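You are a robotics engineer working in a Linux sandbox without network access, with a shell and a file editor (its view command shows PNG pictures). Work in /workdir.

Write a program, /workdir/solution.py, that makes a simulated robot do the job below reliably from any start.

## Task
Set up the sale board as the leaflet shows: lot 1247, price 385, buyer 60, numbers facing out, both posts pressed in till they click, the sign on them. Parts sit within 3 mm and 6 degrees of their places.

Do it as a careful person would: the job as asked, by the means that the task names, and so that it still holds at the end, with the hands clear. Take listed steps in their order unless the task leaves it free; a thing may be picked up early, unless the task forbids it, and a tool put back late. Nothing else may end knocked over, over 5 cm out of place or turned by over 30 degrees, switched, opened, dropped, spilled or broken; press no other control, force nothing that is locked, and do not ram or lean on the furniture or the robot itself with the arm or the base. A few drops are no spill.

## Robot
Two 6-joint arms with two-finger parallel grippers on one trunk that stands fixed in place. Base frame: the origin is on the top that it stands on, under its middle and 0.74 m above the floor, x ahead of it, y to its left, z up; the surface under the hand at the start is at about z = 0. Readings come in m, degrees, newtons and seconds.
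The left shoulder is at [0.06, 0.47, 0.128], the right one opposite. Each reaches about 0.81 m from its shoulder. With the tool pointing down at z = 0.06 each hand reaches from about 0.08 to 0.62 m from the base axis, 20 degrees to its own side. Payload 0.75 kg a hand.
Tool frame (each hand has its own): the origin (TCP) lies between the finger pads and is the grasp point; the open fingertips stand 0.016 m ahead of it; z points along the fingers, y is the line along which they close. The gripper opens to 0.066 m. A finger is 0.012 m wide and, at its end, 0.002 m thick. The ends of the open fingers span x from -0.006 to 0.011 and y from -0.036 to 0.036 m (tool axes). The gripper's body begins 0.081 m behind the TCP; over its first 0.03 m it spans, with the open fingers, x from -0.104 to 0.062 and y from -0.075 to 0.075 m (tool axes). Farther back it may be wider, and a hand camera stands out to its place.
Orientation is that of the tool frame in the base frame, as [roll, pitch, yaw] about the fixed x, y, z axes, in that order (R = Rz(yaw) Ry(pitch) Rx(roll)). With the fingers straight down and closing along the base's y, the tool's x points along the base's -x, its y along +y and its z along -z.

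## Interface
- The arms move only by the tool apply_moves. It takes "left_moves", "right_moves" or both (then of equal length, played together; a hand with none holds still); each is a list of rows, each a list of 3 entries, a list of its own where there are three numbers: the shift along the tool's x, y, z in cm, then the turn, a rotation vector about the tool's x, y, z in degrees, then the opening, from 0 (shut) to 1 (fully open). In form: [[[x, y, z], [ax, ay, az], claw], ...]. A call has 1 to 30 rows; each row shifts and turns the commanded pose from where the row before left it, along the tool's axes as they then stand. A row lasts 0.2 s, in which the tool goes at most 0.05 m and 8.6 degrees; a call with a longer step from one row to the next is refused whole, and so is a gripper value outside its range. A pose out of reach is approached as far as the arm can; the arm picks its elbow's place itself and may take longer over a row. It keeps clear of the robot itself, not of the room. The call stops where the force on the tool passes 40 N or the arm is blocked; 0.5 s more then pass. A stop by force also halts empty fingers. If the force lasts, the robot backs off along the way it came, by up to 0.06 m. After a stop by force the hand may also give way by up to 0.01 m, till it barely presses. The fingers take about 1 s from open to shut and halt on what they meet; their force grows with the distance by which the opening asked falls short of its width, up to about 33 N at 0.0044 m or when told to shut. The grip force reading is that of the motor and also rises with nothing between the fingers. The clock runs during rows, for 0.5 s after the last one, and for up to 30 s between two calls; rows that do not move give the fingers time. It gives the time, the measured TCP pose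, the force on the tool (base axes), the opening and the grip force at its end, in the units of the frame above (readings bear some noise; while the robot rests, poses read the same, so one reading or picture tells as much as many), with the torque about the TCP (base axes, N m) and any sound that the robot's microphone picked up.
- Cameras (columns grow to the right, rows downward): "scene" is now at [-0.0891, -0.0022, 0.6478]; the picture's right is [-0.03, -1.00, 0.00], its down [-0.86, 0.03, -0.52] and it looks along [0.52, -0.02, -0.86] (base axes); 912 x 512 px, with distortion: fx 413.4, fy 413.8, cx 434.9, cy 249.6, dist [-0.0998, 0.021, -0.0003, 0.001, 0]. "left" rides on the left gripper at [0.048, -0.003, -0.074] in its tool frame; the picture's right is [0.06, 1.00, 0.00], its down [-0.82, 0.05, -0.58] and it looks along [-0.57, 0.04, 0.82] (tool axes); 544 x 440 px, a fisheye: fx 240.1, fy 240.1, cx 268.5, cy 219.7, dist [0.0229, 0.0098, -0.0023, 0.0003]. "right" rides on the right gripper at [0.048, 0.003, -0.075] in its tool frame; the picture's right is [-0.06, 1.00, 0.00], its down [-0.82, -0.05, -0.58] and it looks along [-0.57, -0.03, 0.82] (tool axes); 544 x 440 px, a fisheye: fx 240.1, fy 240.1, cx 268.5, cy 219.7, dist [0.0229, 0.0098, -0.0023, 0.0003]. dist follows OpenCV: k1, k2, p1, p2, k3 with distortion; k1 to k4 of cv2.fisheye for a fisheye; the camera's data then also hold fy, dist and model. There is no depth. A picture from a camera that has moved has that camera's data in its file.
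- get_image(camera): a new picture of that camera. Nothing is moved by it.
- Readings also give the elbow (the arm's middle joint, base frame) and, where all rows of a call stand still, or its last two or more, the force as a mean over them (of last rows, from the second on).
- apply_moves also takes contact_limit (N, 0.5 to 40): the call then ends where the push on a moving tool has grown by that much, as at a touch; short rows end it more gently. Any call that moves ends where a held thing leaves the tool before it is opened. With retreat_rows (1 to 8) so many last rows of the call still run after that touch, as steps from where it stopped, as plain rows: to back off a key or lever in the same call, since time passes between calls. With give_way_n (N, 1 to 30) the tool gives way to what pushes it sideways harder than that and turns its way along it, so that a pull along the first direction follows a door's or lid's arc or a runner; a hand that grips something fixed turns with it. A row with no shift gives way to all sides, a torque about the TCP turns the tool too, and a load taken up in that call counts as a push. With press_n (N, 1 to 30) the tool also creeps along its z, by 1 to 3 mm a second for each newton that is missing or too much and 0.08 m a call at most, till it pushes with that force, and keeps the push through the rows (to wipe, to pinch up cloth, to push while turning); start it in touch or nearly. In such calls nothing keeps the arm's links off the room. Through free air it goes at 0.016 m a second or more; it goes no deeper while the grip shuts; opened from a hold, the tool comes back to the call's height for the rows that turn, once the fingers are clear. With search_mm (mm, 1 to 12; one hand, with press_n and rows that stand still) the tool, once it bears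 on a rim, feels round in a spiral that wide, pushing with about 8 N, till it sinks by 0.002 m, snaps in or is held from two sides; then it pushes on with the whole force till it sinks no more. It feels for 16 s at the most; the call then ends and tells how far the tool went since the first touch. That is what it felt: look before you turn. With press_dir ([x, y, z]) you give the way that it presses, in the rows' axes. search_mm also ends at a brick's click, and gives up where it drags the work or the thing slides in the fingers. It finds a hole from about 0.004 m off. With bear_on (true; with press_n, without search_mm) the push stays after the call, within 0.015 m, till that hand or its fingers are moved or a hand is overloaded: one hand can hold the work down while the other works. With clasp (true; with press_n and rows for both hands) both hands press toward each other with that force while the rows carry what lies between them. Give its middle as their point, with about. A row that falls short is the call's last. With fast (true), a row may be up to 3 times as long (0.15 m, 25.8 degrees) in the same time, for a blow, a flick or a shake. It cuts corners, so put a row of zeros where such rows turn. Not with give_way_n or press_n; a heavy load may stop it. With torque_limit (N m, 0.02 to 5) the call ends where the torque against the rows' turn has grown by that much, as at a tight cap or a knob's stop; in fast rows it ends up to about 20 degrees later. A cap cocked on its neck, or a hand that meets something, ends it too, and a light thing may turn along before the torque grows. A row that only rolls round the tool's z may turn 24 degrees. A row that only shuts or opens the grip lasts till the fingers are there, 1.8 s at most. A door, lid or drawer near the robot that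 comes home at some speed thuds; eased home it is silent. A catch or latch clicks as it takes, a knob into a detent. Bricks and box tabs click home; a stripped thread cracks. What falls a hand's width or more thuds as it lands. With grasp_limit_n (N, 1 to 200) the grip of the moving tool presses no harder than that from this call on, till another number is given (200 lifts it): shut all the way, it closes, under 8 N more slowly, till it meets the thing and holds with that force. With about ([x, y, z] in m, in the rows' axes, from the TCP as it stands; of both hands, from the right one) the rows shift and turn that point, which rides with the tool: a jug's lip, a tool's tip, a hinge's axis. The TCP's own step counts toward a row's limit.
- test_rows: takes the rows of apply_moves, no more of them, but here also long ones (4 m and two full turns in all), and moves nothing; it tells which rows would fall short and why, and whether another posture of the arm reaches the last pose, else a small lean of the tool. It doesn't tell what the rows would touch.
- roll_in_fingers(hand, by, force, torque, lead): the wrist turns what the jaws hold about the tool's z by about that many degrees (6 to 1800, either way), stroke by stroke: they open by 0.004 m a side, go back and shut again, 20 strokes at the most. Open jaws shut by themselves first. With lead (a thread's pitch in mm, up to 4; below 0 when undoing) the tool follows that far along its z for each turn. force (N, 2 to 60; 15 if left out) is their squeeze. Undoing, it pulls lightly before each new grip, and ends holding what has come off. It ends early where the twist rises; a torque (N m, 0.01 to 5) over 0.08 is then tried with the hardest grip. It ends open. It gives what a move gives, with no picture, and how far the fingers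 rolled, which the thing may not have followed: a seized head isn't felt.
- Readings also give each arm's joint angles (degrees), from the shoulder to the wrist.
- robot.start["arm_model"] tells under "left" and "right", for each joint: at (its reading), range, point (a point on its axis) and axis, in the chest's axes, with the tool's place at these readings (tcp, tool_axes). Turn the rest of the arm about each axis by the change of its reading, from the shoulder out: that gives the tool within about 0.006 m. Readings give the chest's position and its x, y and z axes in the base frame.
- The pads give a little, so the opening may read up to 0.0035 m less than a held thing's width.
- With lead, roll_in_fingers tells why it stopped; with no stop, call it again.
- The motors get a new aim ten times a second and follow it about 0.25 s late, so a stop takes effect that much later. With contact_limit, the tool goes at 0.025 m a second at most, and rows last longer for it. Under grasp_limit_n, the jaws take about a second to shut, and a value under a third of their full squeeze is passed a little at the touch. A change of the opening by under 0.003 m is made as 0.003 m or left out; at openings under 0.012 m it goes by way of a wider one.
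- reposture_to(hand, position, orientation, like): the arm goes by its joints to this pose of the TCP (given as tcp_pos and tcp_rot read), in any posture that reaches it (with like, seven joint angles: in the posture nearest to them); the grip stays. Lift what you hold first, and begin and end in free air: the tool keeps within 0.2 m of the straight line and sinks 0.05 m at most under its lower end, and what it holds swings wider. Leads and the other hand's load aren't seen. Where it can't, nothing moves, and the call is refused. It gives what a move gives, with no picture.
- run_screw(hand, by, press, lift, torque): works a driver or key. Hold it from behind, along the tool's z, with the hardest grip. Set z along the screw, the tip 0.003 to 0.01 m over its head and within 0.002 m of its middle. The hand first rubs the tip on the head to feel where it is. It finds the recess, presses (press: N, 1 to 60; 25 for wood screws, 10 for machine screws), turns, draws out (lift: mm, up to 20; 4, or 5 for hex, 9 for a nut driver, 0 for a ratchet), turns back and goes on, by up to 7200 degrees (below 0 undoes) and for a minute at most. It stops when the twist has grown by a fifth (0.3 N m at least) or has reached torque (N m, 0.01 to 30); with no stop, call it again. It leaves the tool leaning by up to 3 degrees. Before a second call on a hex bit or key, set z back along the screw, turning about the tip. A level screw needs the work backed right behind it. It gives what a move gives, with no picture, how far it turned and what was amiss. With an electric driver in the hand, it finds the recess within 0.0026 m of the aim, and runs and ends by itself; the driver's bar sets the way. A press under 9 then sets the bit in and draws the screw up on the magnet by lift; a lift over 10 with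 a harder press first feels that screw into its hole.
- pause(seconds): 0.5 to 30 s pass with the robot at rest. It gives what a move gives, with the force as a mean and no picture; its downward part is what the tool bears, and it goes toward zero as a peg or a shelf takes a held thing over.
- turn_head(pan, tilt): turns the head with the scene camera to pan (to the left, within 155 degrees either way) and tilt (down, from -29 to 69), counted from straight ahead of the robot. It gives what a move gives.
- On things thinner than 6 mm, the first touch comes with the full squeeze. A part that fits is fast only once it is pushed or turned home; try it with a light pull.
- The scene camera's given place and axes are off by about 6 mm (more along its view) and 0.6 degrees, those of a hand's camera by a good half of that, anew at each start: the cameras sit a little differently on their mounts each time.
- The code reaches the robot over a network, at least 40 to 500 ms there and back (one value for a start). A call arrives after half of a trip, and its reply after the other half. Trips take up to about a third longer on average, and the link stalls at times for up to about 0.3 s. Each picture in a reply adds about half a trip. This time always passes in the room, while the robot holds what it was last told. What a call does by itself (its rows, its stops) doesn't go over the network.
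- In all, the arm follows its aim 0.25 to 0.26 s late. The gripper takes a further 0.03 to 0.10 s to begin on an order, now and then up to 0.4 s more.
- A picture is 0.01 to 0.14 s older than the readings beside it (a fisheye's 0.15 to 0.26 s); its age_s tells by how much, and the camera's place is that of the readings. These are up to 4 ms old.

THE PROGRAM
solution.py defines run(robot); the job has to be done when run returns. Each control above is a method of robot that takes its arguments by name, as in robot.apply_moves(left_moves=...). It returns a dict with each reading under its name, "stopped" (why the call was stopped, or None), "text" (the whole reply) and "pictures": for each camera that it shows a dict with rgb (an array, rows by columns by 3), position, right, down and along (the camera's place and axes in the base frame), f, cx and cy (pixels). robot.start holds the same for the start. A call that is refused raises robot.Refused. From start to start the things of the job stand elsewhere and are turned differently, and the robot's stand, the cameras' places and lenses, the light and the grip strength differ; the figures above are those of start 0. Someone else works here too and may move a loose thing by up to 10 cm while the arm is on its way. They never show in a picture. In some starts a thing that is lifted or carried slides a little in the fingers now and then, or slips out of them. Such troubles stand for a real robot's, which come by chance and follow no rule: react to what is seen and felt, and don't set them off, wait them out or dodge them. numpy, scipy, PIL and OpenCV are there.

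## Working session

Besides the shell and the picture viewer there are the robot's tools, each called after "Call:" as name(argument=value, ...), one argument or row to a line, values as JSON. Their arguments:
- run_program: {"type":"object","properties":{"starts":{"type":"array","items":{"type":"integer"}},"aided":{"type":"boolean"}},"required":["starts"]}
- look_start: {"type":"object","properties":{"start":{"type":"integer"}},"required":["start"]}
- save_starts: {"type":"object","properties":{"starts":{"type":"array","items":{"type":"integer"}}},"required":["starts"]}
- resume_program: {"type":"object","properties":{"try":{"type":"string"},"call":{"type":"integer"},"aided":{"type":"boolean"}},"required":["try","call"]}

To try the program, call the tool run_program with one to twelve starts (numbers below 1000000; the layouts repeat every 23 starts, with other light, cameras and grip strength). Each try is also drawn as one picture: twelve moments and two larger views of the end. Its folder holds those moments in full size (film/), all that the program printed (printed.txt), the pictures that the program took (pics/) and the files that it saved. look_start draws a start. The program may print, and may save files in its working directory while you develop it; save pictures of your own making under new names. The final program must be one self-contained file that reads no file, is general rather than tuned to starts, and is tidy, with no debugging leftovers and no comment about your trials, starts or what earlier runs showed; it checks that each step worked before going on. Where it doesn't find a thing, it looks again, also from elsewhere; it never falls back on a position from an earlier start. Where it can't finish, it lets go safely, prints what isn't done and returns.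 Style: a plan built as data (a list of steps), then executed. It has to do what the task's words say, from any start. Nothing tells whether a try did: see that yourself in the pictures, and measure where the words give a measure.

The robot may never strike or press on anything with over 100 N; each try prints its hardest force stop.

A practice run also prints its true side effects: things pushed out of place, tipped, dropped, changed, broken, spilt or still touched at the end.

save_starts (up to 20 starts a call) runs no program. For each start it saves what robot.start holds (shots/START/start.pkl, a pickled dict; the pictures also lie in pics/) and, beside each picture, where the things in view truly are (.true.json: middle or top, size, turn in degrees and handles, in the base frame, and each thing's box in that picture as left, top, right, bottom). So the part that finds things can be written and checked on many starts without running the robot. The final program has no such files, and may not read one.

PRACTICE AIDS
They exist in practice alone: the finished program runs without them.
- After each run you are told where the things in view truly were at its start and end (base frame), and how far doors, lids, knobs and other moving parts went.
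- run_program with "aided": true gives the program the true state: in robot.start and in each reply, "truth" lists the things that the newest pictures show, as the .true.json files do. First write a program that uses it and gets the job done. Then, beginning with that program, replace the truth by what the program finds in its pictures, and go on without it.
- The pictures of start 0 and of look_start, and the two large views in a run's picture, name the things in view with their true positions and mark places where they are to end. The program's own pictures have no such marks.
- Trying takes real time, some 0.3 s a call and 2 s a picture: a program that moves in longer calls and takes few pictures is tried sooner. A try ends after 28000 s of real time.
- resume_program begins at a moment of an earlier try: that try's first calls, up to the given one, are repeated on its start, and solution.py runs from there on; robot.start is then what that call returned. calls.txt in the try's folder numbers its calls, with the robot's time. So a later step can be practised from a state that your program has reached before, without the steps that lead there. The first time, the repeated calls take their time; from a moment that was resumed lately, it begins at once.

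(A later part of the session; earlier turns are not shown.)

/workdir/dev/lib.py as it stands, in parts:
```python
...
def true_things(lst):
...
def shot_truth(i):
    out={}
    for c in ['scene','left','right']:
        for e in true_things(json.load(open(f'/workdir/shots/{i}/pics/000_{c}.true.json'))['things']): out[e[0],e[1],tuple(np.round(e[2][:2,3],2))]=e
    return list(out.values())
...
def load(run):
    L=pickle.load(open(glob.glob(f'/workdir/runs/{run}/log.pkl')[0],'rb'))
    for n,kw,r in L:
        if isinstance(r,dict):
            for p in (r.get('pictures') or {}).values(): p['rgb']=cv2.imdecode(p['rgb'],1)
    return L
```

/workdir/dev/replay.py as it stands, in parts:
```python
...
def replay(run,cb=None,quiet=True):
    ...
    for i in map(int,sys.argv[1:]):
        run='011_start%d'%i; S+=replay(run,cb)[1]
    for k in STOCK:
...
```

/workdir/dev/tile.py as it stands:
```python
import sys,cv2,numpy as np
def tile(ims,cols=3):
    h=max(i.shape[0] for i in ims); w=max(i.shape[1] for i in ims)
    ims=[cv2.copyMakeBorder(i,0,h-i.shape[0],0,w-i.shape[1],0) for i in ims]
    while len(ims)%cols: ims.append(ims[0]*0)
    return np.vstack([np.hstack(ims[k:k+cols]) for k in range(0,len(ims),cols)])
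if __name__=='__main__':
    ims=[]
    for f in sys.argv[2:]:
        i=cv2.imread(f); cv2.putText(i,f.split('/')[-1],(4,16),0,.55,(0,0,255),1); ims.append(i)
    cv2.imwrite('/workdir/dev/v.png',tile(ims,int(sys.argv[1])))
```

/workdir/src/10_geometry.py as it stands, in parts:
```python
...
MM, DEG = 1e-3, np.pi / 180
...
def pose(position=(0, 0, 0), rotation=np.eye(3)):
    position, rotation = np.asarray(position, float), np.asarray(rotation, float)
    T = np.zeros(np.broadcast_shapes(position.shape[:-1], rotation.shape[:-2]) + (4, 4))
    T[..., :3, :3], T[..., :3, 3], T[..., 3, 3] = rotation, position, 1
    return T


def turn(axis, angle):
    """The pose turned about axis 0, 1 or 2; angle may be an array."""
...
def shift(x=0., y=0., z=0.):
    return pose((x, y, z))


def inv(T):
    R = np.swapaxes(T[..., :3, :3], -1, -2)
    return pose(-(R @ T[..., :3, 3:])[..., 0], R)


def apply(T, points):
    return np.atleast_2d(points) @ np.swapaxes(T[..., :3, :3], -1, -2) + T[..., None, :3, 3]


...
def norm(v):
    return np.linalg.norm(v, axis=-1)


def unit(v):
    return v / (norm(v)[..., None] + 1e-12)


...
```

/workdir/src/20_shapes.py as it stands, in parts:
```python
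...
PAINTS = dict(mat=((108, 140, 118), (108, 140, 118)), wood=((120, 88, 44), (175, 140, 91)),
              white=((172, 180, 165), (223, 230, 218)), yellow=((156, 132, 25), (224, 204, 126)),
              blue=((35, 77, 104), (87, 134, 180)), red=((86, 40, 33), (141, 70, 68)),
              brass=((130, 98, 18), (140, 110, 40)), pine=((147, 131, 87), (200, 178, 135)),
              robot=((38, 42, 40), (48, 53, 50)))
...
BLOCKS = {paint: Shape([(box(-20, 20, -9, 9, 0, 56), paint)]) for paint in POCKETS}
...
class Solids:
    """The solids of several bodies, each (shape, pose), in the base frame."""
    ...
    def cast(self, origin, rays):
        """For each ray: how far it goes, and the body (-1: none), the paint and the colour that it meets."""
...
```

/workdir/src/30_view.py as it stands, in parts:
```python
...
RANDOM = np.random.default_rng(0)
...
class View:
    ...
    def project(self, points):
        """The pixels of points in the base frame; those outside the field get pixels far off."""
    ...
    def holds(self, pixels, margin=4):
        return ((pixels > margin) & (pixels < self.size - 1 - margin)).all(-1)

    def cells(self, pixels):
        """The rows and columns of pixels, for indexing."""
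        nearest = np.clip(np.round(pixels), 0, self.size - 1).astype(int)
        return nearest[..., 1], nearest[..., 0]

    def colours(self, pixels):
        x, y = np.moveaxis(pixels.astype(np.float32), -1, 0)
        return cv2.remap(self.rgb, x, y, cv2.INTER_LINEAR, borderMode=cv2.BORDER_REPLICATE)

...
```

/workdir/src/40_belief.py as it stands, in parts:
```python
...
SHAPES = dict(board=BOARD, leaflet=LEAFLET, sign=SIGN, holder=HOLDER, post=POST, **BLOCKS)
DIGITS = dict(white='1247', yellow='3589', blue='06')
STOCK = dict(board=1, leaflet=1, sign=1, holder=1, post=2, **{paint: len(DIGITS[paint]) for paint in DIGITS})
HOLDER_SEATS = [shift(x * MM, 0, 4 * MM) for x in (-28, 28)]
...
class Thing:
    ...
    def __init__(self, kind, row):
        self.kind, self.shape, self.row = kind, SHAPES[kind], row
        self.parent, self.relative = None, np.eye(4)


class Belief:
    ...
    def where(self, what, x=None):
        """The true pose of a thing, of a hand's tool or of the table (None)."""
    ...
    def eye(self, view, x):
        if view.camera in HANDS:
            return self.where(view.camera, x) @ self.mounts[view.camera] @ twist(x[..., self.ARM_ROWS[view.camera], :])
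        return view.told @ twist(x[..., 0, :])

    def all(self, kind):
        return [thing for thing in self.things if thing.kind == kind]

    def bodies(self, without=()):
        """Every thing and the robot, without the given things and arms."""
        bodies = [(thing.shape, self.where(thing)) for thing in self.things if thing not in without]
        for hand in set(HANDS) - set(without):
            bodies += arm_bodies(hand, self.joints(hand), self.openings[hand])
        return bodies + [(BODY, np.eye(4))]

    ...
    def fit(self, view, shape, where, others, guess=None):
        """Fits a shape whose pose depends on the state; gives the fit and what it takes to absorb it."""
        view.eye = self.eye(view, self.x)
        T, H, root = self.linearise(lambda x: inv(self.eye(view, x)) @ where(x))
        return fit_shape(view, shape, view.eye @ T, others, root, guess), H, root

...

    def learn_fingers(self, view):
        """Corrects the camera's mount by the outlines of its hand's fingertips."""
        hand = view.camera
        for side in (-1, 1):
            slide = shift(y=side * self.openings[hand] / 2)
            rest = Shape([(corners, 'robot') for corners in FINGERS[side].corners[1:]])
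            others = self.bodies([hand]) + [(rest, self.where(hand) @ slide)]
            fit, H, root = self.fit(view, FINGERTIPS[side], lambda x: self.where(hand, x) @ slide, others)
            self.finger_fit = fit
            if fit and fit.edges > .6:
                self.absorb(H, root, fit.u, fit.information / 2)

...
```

View /workdir/dev/v.png

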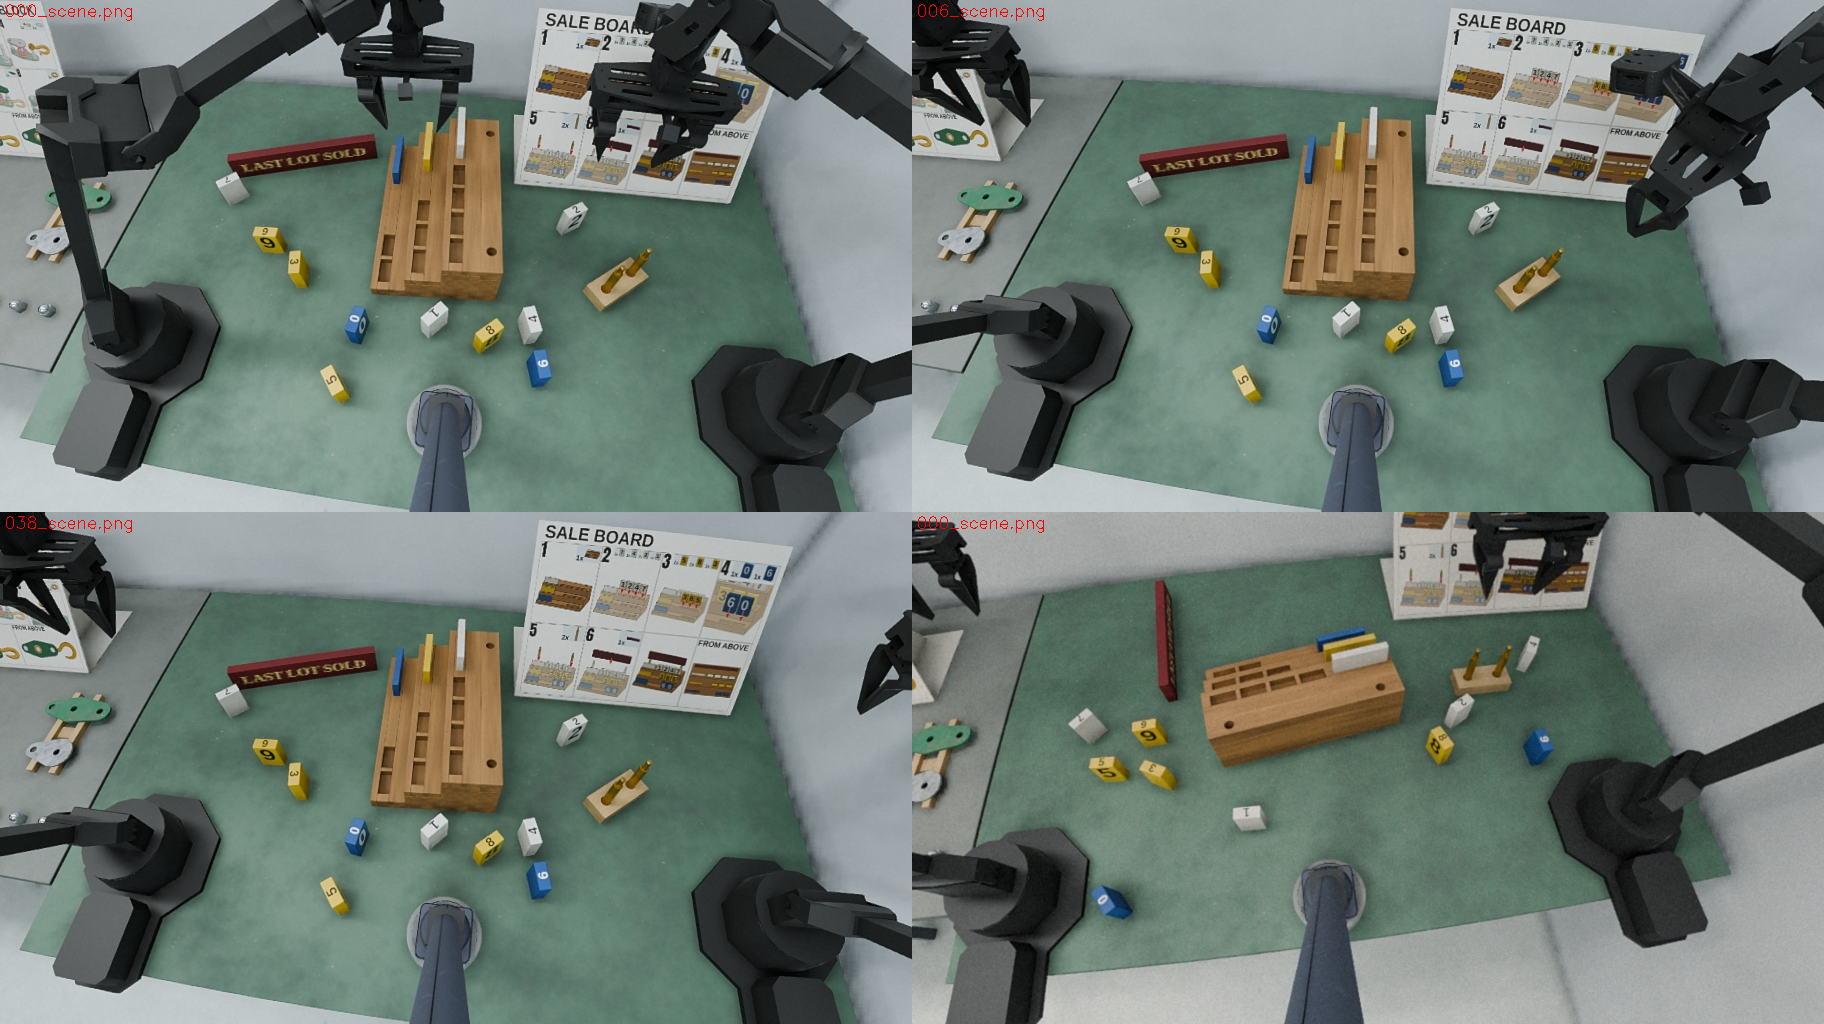

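```bash
cd /workdir
cat > dev/g1.py <<'EOF'
from replay import *
out=[]
def cb(B,v,res):
    v.eye=B.eye(v,B.x)
    for t,r in res.items():
        if not r or t.kind not in DIGITS: continue
        T=B.where(t); c=[(norm(T[:2,3]-e[2][:2,3]),e) for e in TR if e[0]==t.kind]; d,e=min(c,key=lambda a:a[0])
        if d>.012: continue
        flip=(T[:3,0]@e[2][:3,0])<0
        T=t.fit.pose@turn(2,np.pi*flip); S=Solids(B.bodies([t])); eye=v.eye[:3,3]
        for face,F,(w,h) in (('top',shift(z=.056),(40,18)),('front',shift(0,-.009,.028)@turn(0,90*DEG),(40,56)),('back',shift(0,.009,.028)@turn(2,np.pi)@turn(0,90*DEG),(40,56))):
            P=T@F; to=eye-P[:3,3]; cos=unit(to)@P[:3,2]
            if cos<.1: continue
            X,Y=np.meshgrid((np.arange(w*4)+.5)/4-w/2,h/2-(np.arange(h*4)+.5)/4)
            pts=apply(P,np.c_[X.ravel(),Y.ravel(),0*X.ravel()]*MM); px=v.project(pts)
            k=RANDOM.integers(len(pts),size=150); ok=v.holds(px).all() and (S.cast(eye,unit(pts[k]-eye))[0]>norm(pts[k]-eye)).all()
            if ok: out.append((e[1],face,v.focal[0]/norm(to)*MM,cos,v.camera,np.clip(v.colours(px.reshape(h*4,w*4,2)),0,255).astype(np.uint8)))
for i in map(int,sys.argv[2:]):
    TR=shot_truth(i); 
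    for n,kw,r in load('011_start%d'%i):
        if isinstance(r,dict) and r.get('truth'): TR+= [e for e in true_things(r['truth']) if e[1] and e[1] not in [a[1] for a in TR]]
    replay('011_start%d'%i,cb)
pickle.dump(out,open(sys.argv[1],'wb')); print(len(out))
EOF
cd dev; (python g1.py /tmp/ga.pkl 0 1 2 3 4 5 & python g1.py /tmp/gb.pkl 6 7 8 9 10 11; wait)
cat > g2.py <<'EOF'
import pickle,cv2,numpy as np
from tile import tile
D=pickle.load(open('/tmp/ga.pkl','rb'))+pickle.load(open('/tmp/gb.pkl','rb'))
rows=[];A={}
for face in ('top','front'):
    ims=[]
    for d in '0123456789':
        c=sorted([e for e in D if e[0]==d and e[1]==face and e[3]>.35],key=lambda e:-e[2]*e[3]**.7)[:4]; acc=[]
        for e in c:
            g=e[5][:,:,0].astype(np.float32); base=np.median(g[6:-6,10:-10]); a=(g-base)*(1 if d in '06' else -1); a=np.clip(a/np.percentile(a[6:-6,10:-10],98.5),0,1); acc.append(a)
        A[d,face]=np.mean(acc,0); ims.append(np.vstack([c[0][5][:,:,::-1],cv2.cvtColor((A[d,face]*255).astype(np.uint8),8)]))
    rows.append(np.hstack(ims))
pickle.dump(A,open('glyphs.pkl','wb')); cv2.imwrite('v.png',np.vstack(rows))
for k,a in A.items():
    m=a>.5; m[:5]=m[-5:]=0; m[:,:12]=m[:,-12:]=0; ys,xs=np.nonzero(m); H,W=a.shape
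    print(k,'x %.1f..%.1f y %.1f..%.1f area %.0f'%((xs.min()-W/2)/4,(xs.max()+1-W/2)/4,(H/2-ys.max()-1)/4,(H/2-ys.min())/4,m.sum()/16))
EOF
python g2.py
```

```text
456
463
('0', 'top') x -4.8..4.8 y -6.8..7.0 area 85
('1', 'top') x -3.8..3.5 y -7.0..6.0 area 41
('2', 'top') x -4.2..4.5 y -6.8..6.5 area 55
('3', 'top') x -4.0..4.8 y -6.8..6.5 area 58
('4', 'top') x -5.0..5.2 y -7.0..6.2 area 58
('5', 'top') x -4.2..5.0 y -7.0..6.5 area 65
('6', 'top') x -5.0..4.8 y -7.5..6.8 area 96
('7', 'top') x -4.5..4.5 y -7.2..6.5 area 45
('8', 'top') x -4.2..4.8 y -7.0..6.2 area 70
('9', 'top') x -4.5..4.5 y -6.5..6.5 area 67
('0', 'front') x -11.2..11.2 y -9.8..23.5 area 452
('1', 'front') x -10.0..11.0 y -9.2..23.0 area 276
('2', 'front') x -11.0..11.0 y -9.2..22.8 area 329
('3', 'front') x -10.5..10.5 y -9.8..22.2 area 293
('4', 'front') x -11.5..11.8 y -9.5..21.8 area 315
('5', 'front') x -10.2..10.8 y -9.0..22.0 area 279
('6', 'front') x -11.5..11.2 y -10.0..23.5 area 482
('7', 'front') x -10.2..10.0 y -9.5..22.8 area 251
('8', 'front') x -10.8..11.2 y -9.8..22.0 area 403
('9', 'front') x -11.0..10.8 y -9.5..22.5 area 378
```

View /workdir/dev/v.png

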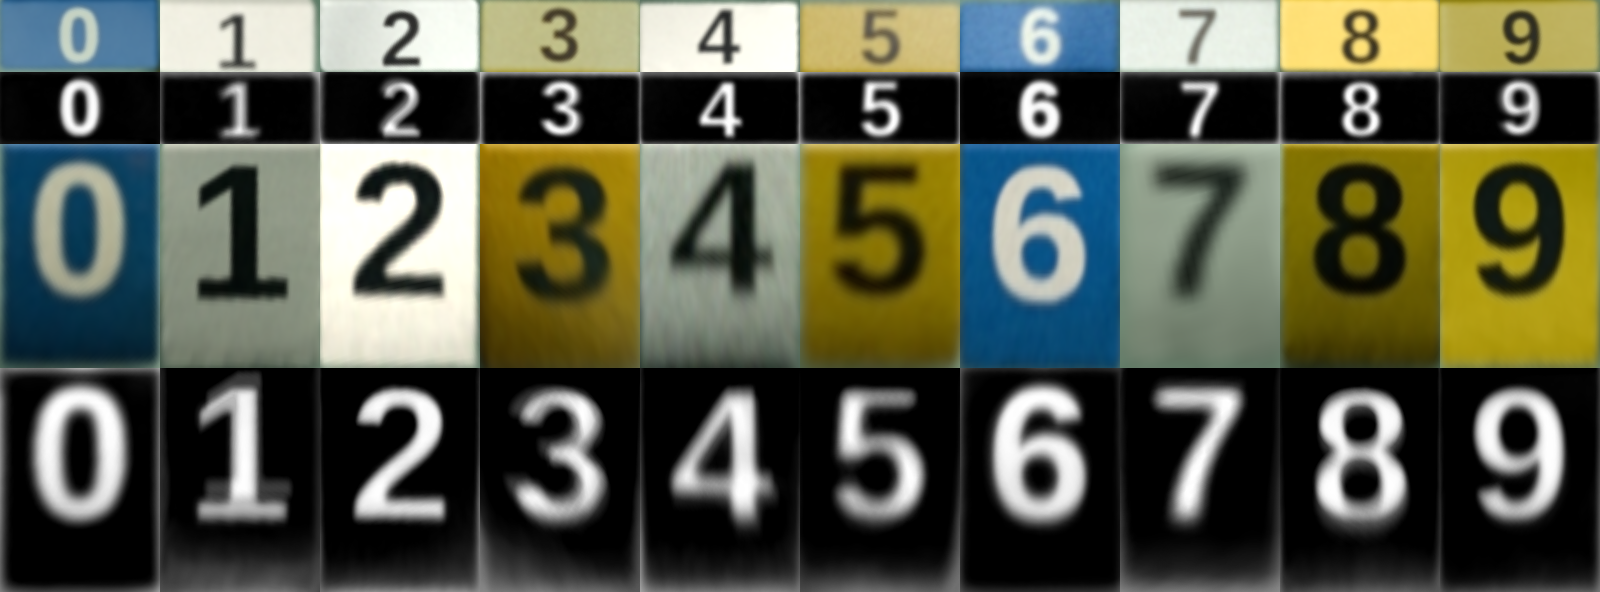

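```bash
cd /workdir/dev; cat > g3.py <<'EOF'
import pickle,cv2,numpy as np
from tile import tile
D=pickle.load(open('/tmp/ga.pkl','rb'))+pickle.load(open('/tmp/gb.pkl','rb'))
out={};ims=[]
for d in '0123456789':
    e=max([e for e in D if e[0]==d and e[1]=='front' and e[3]>.35],key=lambda e:e[2]*e[3]**.7)
    g=e[5][:,:,0].astype(np.float32); k=np.ones((45,45),np.uint8)
    if d in '06': base=cv2.morphologyEx(g,cv2.MORPH_OPEN,k); a=(g-base)/(np.percentile(g[20:150,30:130],95)-base)
    else: base=cv2.morphologyEx(g,cv2.MORPH_CLOSE,k); a=(base-g)/(base-np.percentile(g[20:150,30:130],3))
    m=a>.5; m[:10]=m[170:]=0; m[:,:20]=m[:,-20:]=0; ys,xs=np.nonzero(m)
    rnd=d in '035689'; top,bot=ys.min(),ys.max()+1; cx=(xs.min()+xs.max()+1)/2-(2 if d in '14' else 0)
    h=(bot-top)*(1 if rnd else 1.03); cy=(top+bot)/2
    X,Y=np.meshgrid(cx+(np.arange(96)-47.5),cy+(np.arange(132)-65.5)*h/132)
    b=cv2.resize(cv2.remap(np.clip(a,0,1),X.astype(np.float32),Y.astype(np.float32),1),(16,22),interpolation=cv2.INTER_AREA)>.5
    out[d]=np.packbits(b).tobytes().hex(); ims.append(cv2.resize(b.astype(np.uint8)*255,None,fx=8,fy=8,interpolation=0))
cv2.imwrite('v.png',np.hstack([np.pad(i,8) for i in ims]))
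s='''# ---------------------------------------------------------------- reading the blocks

# The printed digits as bitmaps of 22 rows by 16 columns.
FONT = {'''+',\n        '.join("'%s': '%s'"%(d,h) for d,h in out.items())+'}\n'
open('font.txt','w').write(s)
EOF
python g3.py; cat font.txt > ../src/35_digits.py; cat >> ../src/35_digits.py <<'EOF'
GLYPHS = {digit: np.pad(np.unpackbits(np.frombuffer(bytes.fromhex(bits), np.uint8)).reshape(22, 16), 4).astype(float)
          for digit, bits in FONT.items()}
DIGITS = dict(white='1247', yellow='3589', blue='06')
# The four ways in which a block fills the same space, and its two printed faces, each with the size of a bitmap's cell.
TURNOVERS = np.array([np.eye(4), turn(2, np.pi)] + [shift(z=56 * MM) @ turn(axis, np.pi) for axis in (0, 1)])
PRINTS = ((shift(0, -.2 * MM, 56 * MM), .61 * MM), (shift(0, -9 * MM, 34.7 * MM) @ turn(0, 90 * DEG), 1.5 * MM))


def read_print(view, paint, T, face, cell, others):
    """How finely a face of the block at T is resolved, and for each digit its log odds against a blank face."""
    origin, P = view.eye[:3, 3], T @ face
    rows, columns = np.indices((30, 24))
    local = apply(face, np.c_[columns.ravel() - 11.5, 14.5 - rows.ravel(), np.zeros(rows.size)] * cell)
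    spots, axes = apply(T, local), view.project(apply(P, np.array([[0, 0, 0], [cell, 0, 0], [0, -cell, 0]])))
    if unit(origin - P[:3, 3]) @ P[:3, 2] < .15 or not view.holds(axes).all():
        return 0, 0
    pixels, pitch = view.project(spots), (axes[1:] - axes[0]).T
    haze = np.linalg.inv(pitch.T @ pitch) * 1.2 ** 2 + .4 ** 2 * np.eye(2)
    blur = np.sqrt(np.diag(haze))
    border = abs(face[:3, :2]) @ (1.3 * blur * cell + .5 * MM) - abs(face[:3, 2])
    usable = (abs(local - BLOCKS[paint].middle) < (BLOCKS[paint].high - BLOCKS[paint].middle - border)).all(1)
    usable &= view.holds(pixels)
    hidden = others.cast(origin, unit(spots - origin))[0] < norm(spots - origin) - 2 * MM
    usable &= cv2.dilate(hidden.reshape(30, 24).astype(np.uint8), np.ones((5, 5))).ravel() == 0
    if usable.mean() < .3 or view.hues[(list(PAINTS).index(paint), *view.cells(pixels[usable]))].mean() < .15:
        return 0, 0

    red = view.colours(pixels[None, usable])[0, :, 0]
    ink = red / (.6 * np.percentile(red, 95) + 60) if paint == 'blue' else -red / np.percentile(red, 85)
    shading = np.linalg.qr(np.c_[np.ones(rows.size), rows.ravel(), columns.ravel()][usable])[0]
    ink = ink - shading @ (shading.T @ ink)
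    offsets = np.moveaxis(np.indices((17, 17))[::-1] - 8, 0, -1)
    slides = np.array(list(itertools.product(*np.outer(.5 * blur + .8 * MM / cell, [-1, -.5, 0, .5, 1]))))
    kernels = [np.exp(-.5 * ((offsets - s) @ np.linalg.inv(haze) * (offsets - s)).sum(-1)) for s in slides]
    glyphs = np.dstack([GLYPHS[digit] for digit in DIGITS[paint]])
    models = np.array([cv2.filter2D(glyphs, -1, k / k.sum(), borderType=0).reshape(rows.size, -1)[usable].T
                       for k in kernels])
    models -= models @ shading @ shading.T
    gains = np.clip(models @ ink / ((models ** 2).sum(-1) + 1e-9), .35, 1.1)
    misfits = ((ink - gains[..., None] * models) ** 2).mean(-1).min(0)
    detail = usable.sum() / (2 * np.pi * np.sqrt(np.linalg.det(haze)) + 12)
    return detail, detail / 2 * np.log((ink.var() + .04 ** 2) / (misfits + .04 ** 2))
EOF
cd ..; python - <<'EOF'
s=open('src/40_belief.py').read()
s=s.replace("DIGITS = dict(white='1247', yellow='3589', blue='06')\n","")
s=s.replace("""        self.parent, self.relative = None, np.eye(4)

""","""        self.parent, self.relative, self.prints = None, np.eye(4), {}

    def odds(self):
        \"\"\"The log odds of each of a block's digits (columns) in each of its turnovers (rows).\"\"\"
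        odds = np.zeros((len(TURNOVERS), len(DIGITS[self.kind]))) - [[0], [0], [3], [3]]
        for (turnover, _), (_, read) in self.prints.items():
            odds[turnover] += read
        return odds

""")
s=s.replace("""    def learn_fingers(self, view):""","""    def read_block(self, view, block):
        \"\"\"Reads a block's faces where this picture shows them more finely than those before.\"\"\"
        view.eye, T, others = self.eye(view, self.x), self.where(block), Solids(self.bodies([block]))
        for key in np.ndindex(len(TURNOVERS), len(PRINTS)):
            detail, read = read_print(view, block.kind, T @ TURNOVERS[key[0]], *PRINTS[key[1]], others)
            if detail > .95 * block.prints.get(key, (0, 0))[0]:
                block.prints[key] = detail, read

    def identify(self, paint, digit):
        \"\"\"The block that bears a digit, its turnover, the log odds of this and the block next most likely.\"\"\"
        blocks, column = self.all(paint), DIGITS[paint].index(digit)
        odds, cases = [block.odds() for block in blocks], {}
        for columns in itertools.permutations(range(len(DIGITS[paint])), len(blocks)):
            total = sum(table[:, k].max() for table, k in zip(odds, columns))
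            found = {(None, 0): total}
            if column in columns:
                n = columns.index(column)
                found = {(blocks[n], k): total + v - odds[n][:, column].max() for k, v in enumerate(odds[n][:, column])}
            cases.update({case: max(value, cases.get(case, -np.inf)) for case, value in found.items()})
        ranked = sorted(cases, key=cases.get, reverse=True) + [(None, 0)]
        return *ranked[0], cases[ranked[0]] - cases[ranked[1]], ranked[1][0]

    def learn_fingers(self, view):""")
open('src/40_belief.py','w').write(s)
EOF
cat > dev/g4.py <<'EOF'
from replay import *
rows=[]
def cb(B,v,res):
    for t,r in res.items():
        if r and t.kind in DIGITS: B.read_block(v,t)
    txt=[]
    for p in DIGITS:
        for d in DIGITS[p]:
            b,k,m,_=B.identify(p,d); e=[e for e in TR if e[1]==d]
            if b is None or not e: continue
            T=B.where(b)@TURNOVERS[k]; ok=norm(T[:2,3]-e[0][2][:2,3])<.02 and T[:3,0]@e[0][2][:3,0]>.9 and T[2,2]>0
            rows.append((ok,m)); txt.append('%s%s:%.0f'%('' if ok else '!!',d,m))
    if v.n<8 or v.camera=='scene' or any('!!' in t and float(t.split(':')[1])>2 for t in txt): print(i,v.n,v.camera[0],' '.join(txt))
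for i in map(int,sys.argv[1:]):
    TR=shot_truth(i); 
    for n,kw,r in load('011_start%d'%i):
        if isinstance(r,dict) and r.get('truth'): TR+= [e for e in true_things(r['truth']) if e[1] and e[1] not in [a[1] for a in TR]]
    replay('011_start%d'%i,cb)
print('wrong margins',sorted(round(m,1) for ok,m in rows if not ok)[-12:])
EOF
cd dev; (python g4.py 0 1 2 3 4 5 >/tmp/a.txt 2>&1 & python g4.py 6 7 8 9 10 11 >/tmp/b.txt 2>&1; wait); cat /tmp/a.txt /tmp/b.txt
```

```text
0 5 s 1:1 2:1 4:1 7:10 3:3 5:3 8:0 9:10 0:3 6:3
0 7 l 1:1 2:1 4:1 7:10 3:3 5:5 8:15 9:15 0:6 6:6
0 30 s 1:23 2:36 4:63 7:24 3:55 5:7 8:57 9:67 0:18 6:15
1 5 s 1:16 2:6 4:27 7:8 3:18 5:5 8:0 9:9 !!0:0 6:6
1 7 l 1:16 2:6 4:27 7:8 3:21 5:5 8:5 9:11 0:27 6:15
1 31 s 1:17 2:37 4:91 7:38 3:45 5:6 8:60 9:62 0:48 6:98
2 5 s 1:3 2:5 4:5 7:3 3:5 5:1 8:8 9:11 0:13 6:13
2 7 l 1:3 2:5 4:5 7:3 3:8 5:23 8:8 9:13 0:13 6:13
2 30 s 1:50 2:74 4:99 7:28 3:77 5:28 8:47 9:87 0:69 6:69
3 5 s 1:6 2:2 4:22 7:3 3:8 5:12 8:6 9:15 0:24 6:23
3 7 l 1:19 2:6 4:23 7:6 3:8 5:18 8:6 9:15 0:27 6:24
3 28 s 1:64 2:30 4:48 7:66 3:70 5:46 8:26 9:26 0:65 6:95
4 5 s 1:11 2:1 4:20 7:1 3:12 5:0 8:3 9:8 0:6 6:7
4 7 l 1:14 2:6 4:20 7:12 3:12 5:0 8:4 9:9 0:6 6:7
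4 29 s 1:54 2:76 4:90 7:42 3:19 5:38 8:57 9:54 0:64 6:97
5 5 s 1:17 2:3 4:6 7:3 3:8 5:8 8:15 9:14 !!0:0 6:17
5 7 l 1:17 2:3 4:6 7:3 3:25 5:8 8:15 9:14 0:12 6:18
wrong margins [np.float64(0.1), np.float64(0.2)]
6 5 s 1:0 2:12 4:2 7:1 3:3 5:20 8:14 9:14 0:3 6:1
6 7 l 1:0 2:12 4:2 7:1 3:3 5:20 8:14 9:14 0:3 6:3
6 28 s 1:26 2:78 4:44 7:35 3:69 5:50 8:62 9:53 0:84 6:88
7 5 s 1:5 2:16 4:7 7:4 3:22 5:4 8:4 9:17 0:16 6:11
7 7 l 1:3 2:16 4:7 7:3 3:22 5:4 8:4 9:17 0:20 6:11
7 29 s 1:77 2:76 4:86 7:55 3:57 5:49 8:20 9:42 0:40 6:40
8 5 s 1:0 2:2 4:3 7:2 3:5 5:1 8:0 9:10 0:3 6:7
8 7 l 1:0 2:2 4:3 7:2 3:26 5:16 8:17 9:17 0:8 6:8
8 30 s 1:47 2:88 4:91 7:32 3:77 5:51 8:39 9:67 0:41 6:41
9 5 s 1:11 2:9 4:3 7:3 3:23 5:8 8:11 9:16 0:23 6:2
9 7 l 1:11 2:9 4:3 7:3 3:27 5:8 8:11 9:16 0:23 6:2
9 30 s 1:50 2:44 4:93 7:33 3:71 5:8 8:24 9:80 0:37 6:75
10 5 s 1:15 2:9 4:5 7:3 3:15 5:7 8:13 9:8 0:14 6:11
10 7 l 1:14 2:9 4:16 7:3 3:15 5:6 8:13 9:8 0:20 6:12
10 33 s 1:55 2:47 4:89 7:34 3:47 5:67 8:27 9:16 0:26 6:40
11 5 s 1:0 2:11 4:3 7:6 3:9 5:6 8:3 9:7 0:7 6:11
11 31 s 1:36 2:35 4:91 7:19 3:63 5:41 8:55 9:39 0:75 6:71
wrong margins []
```

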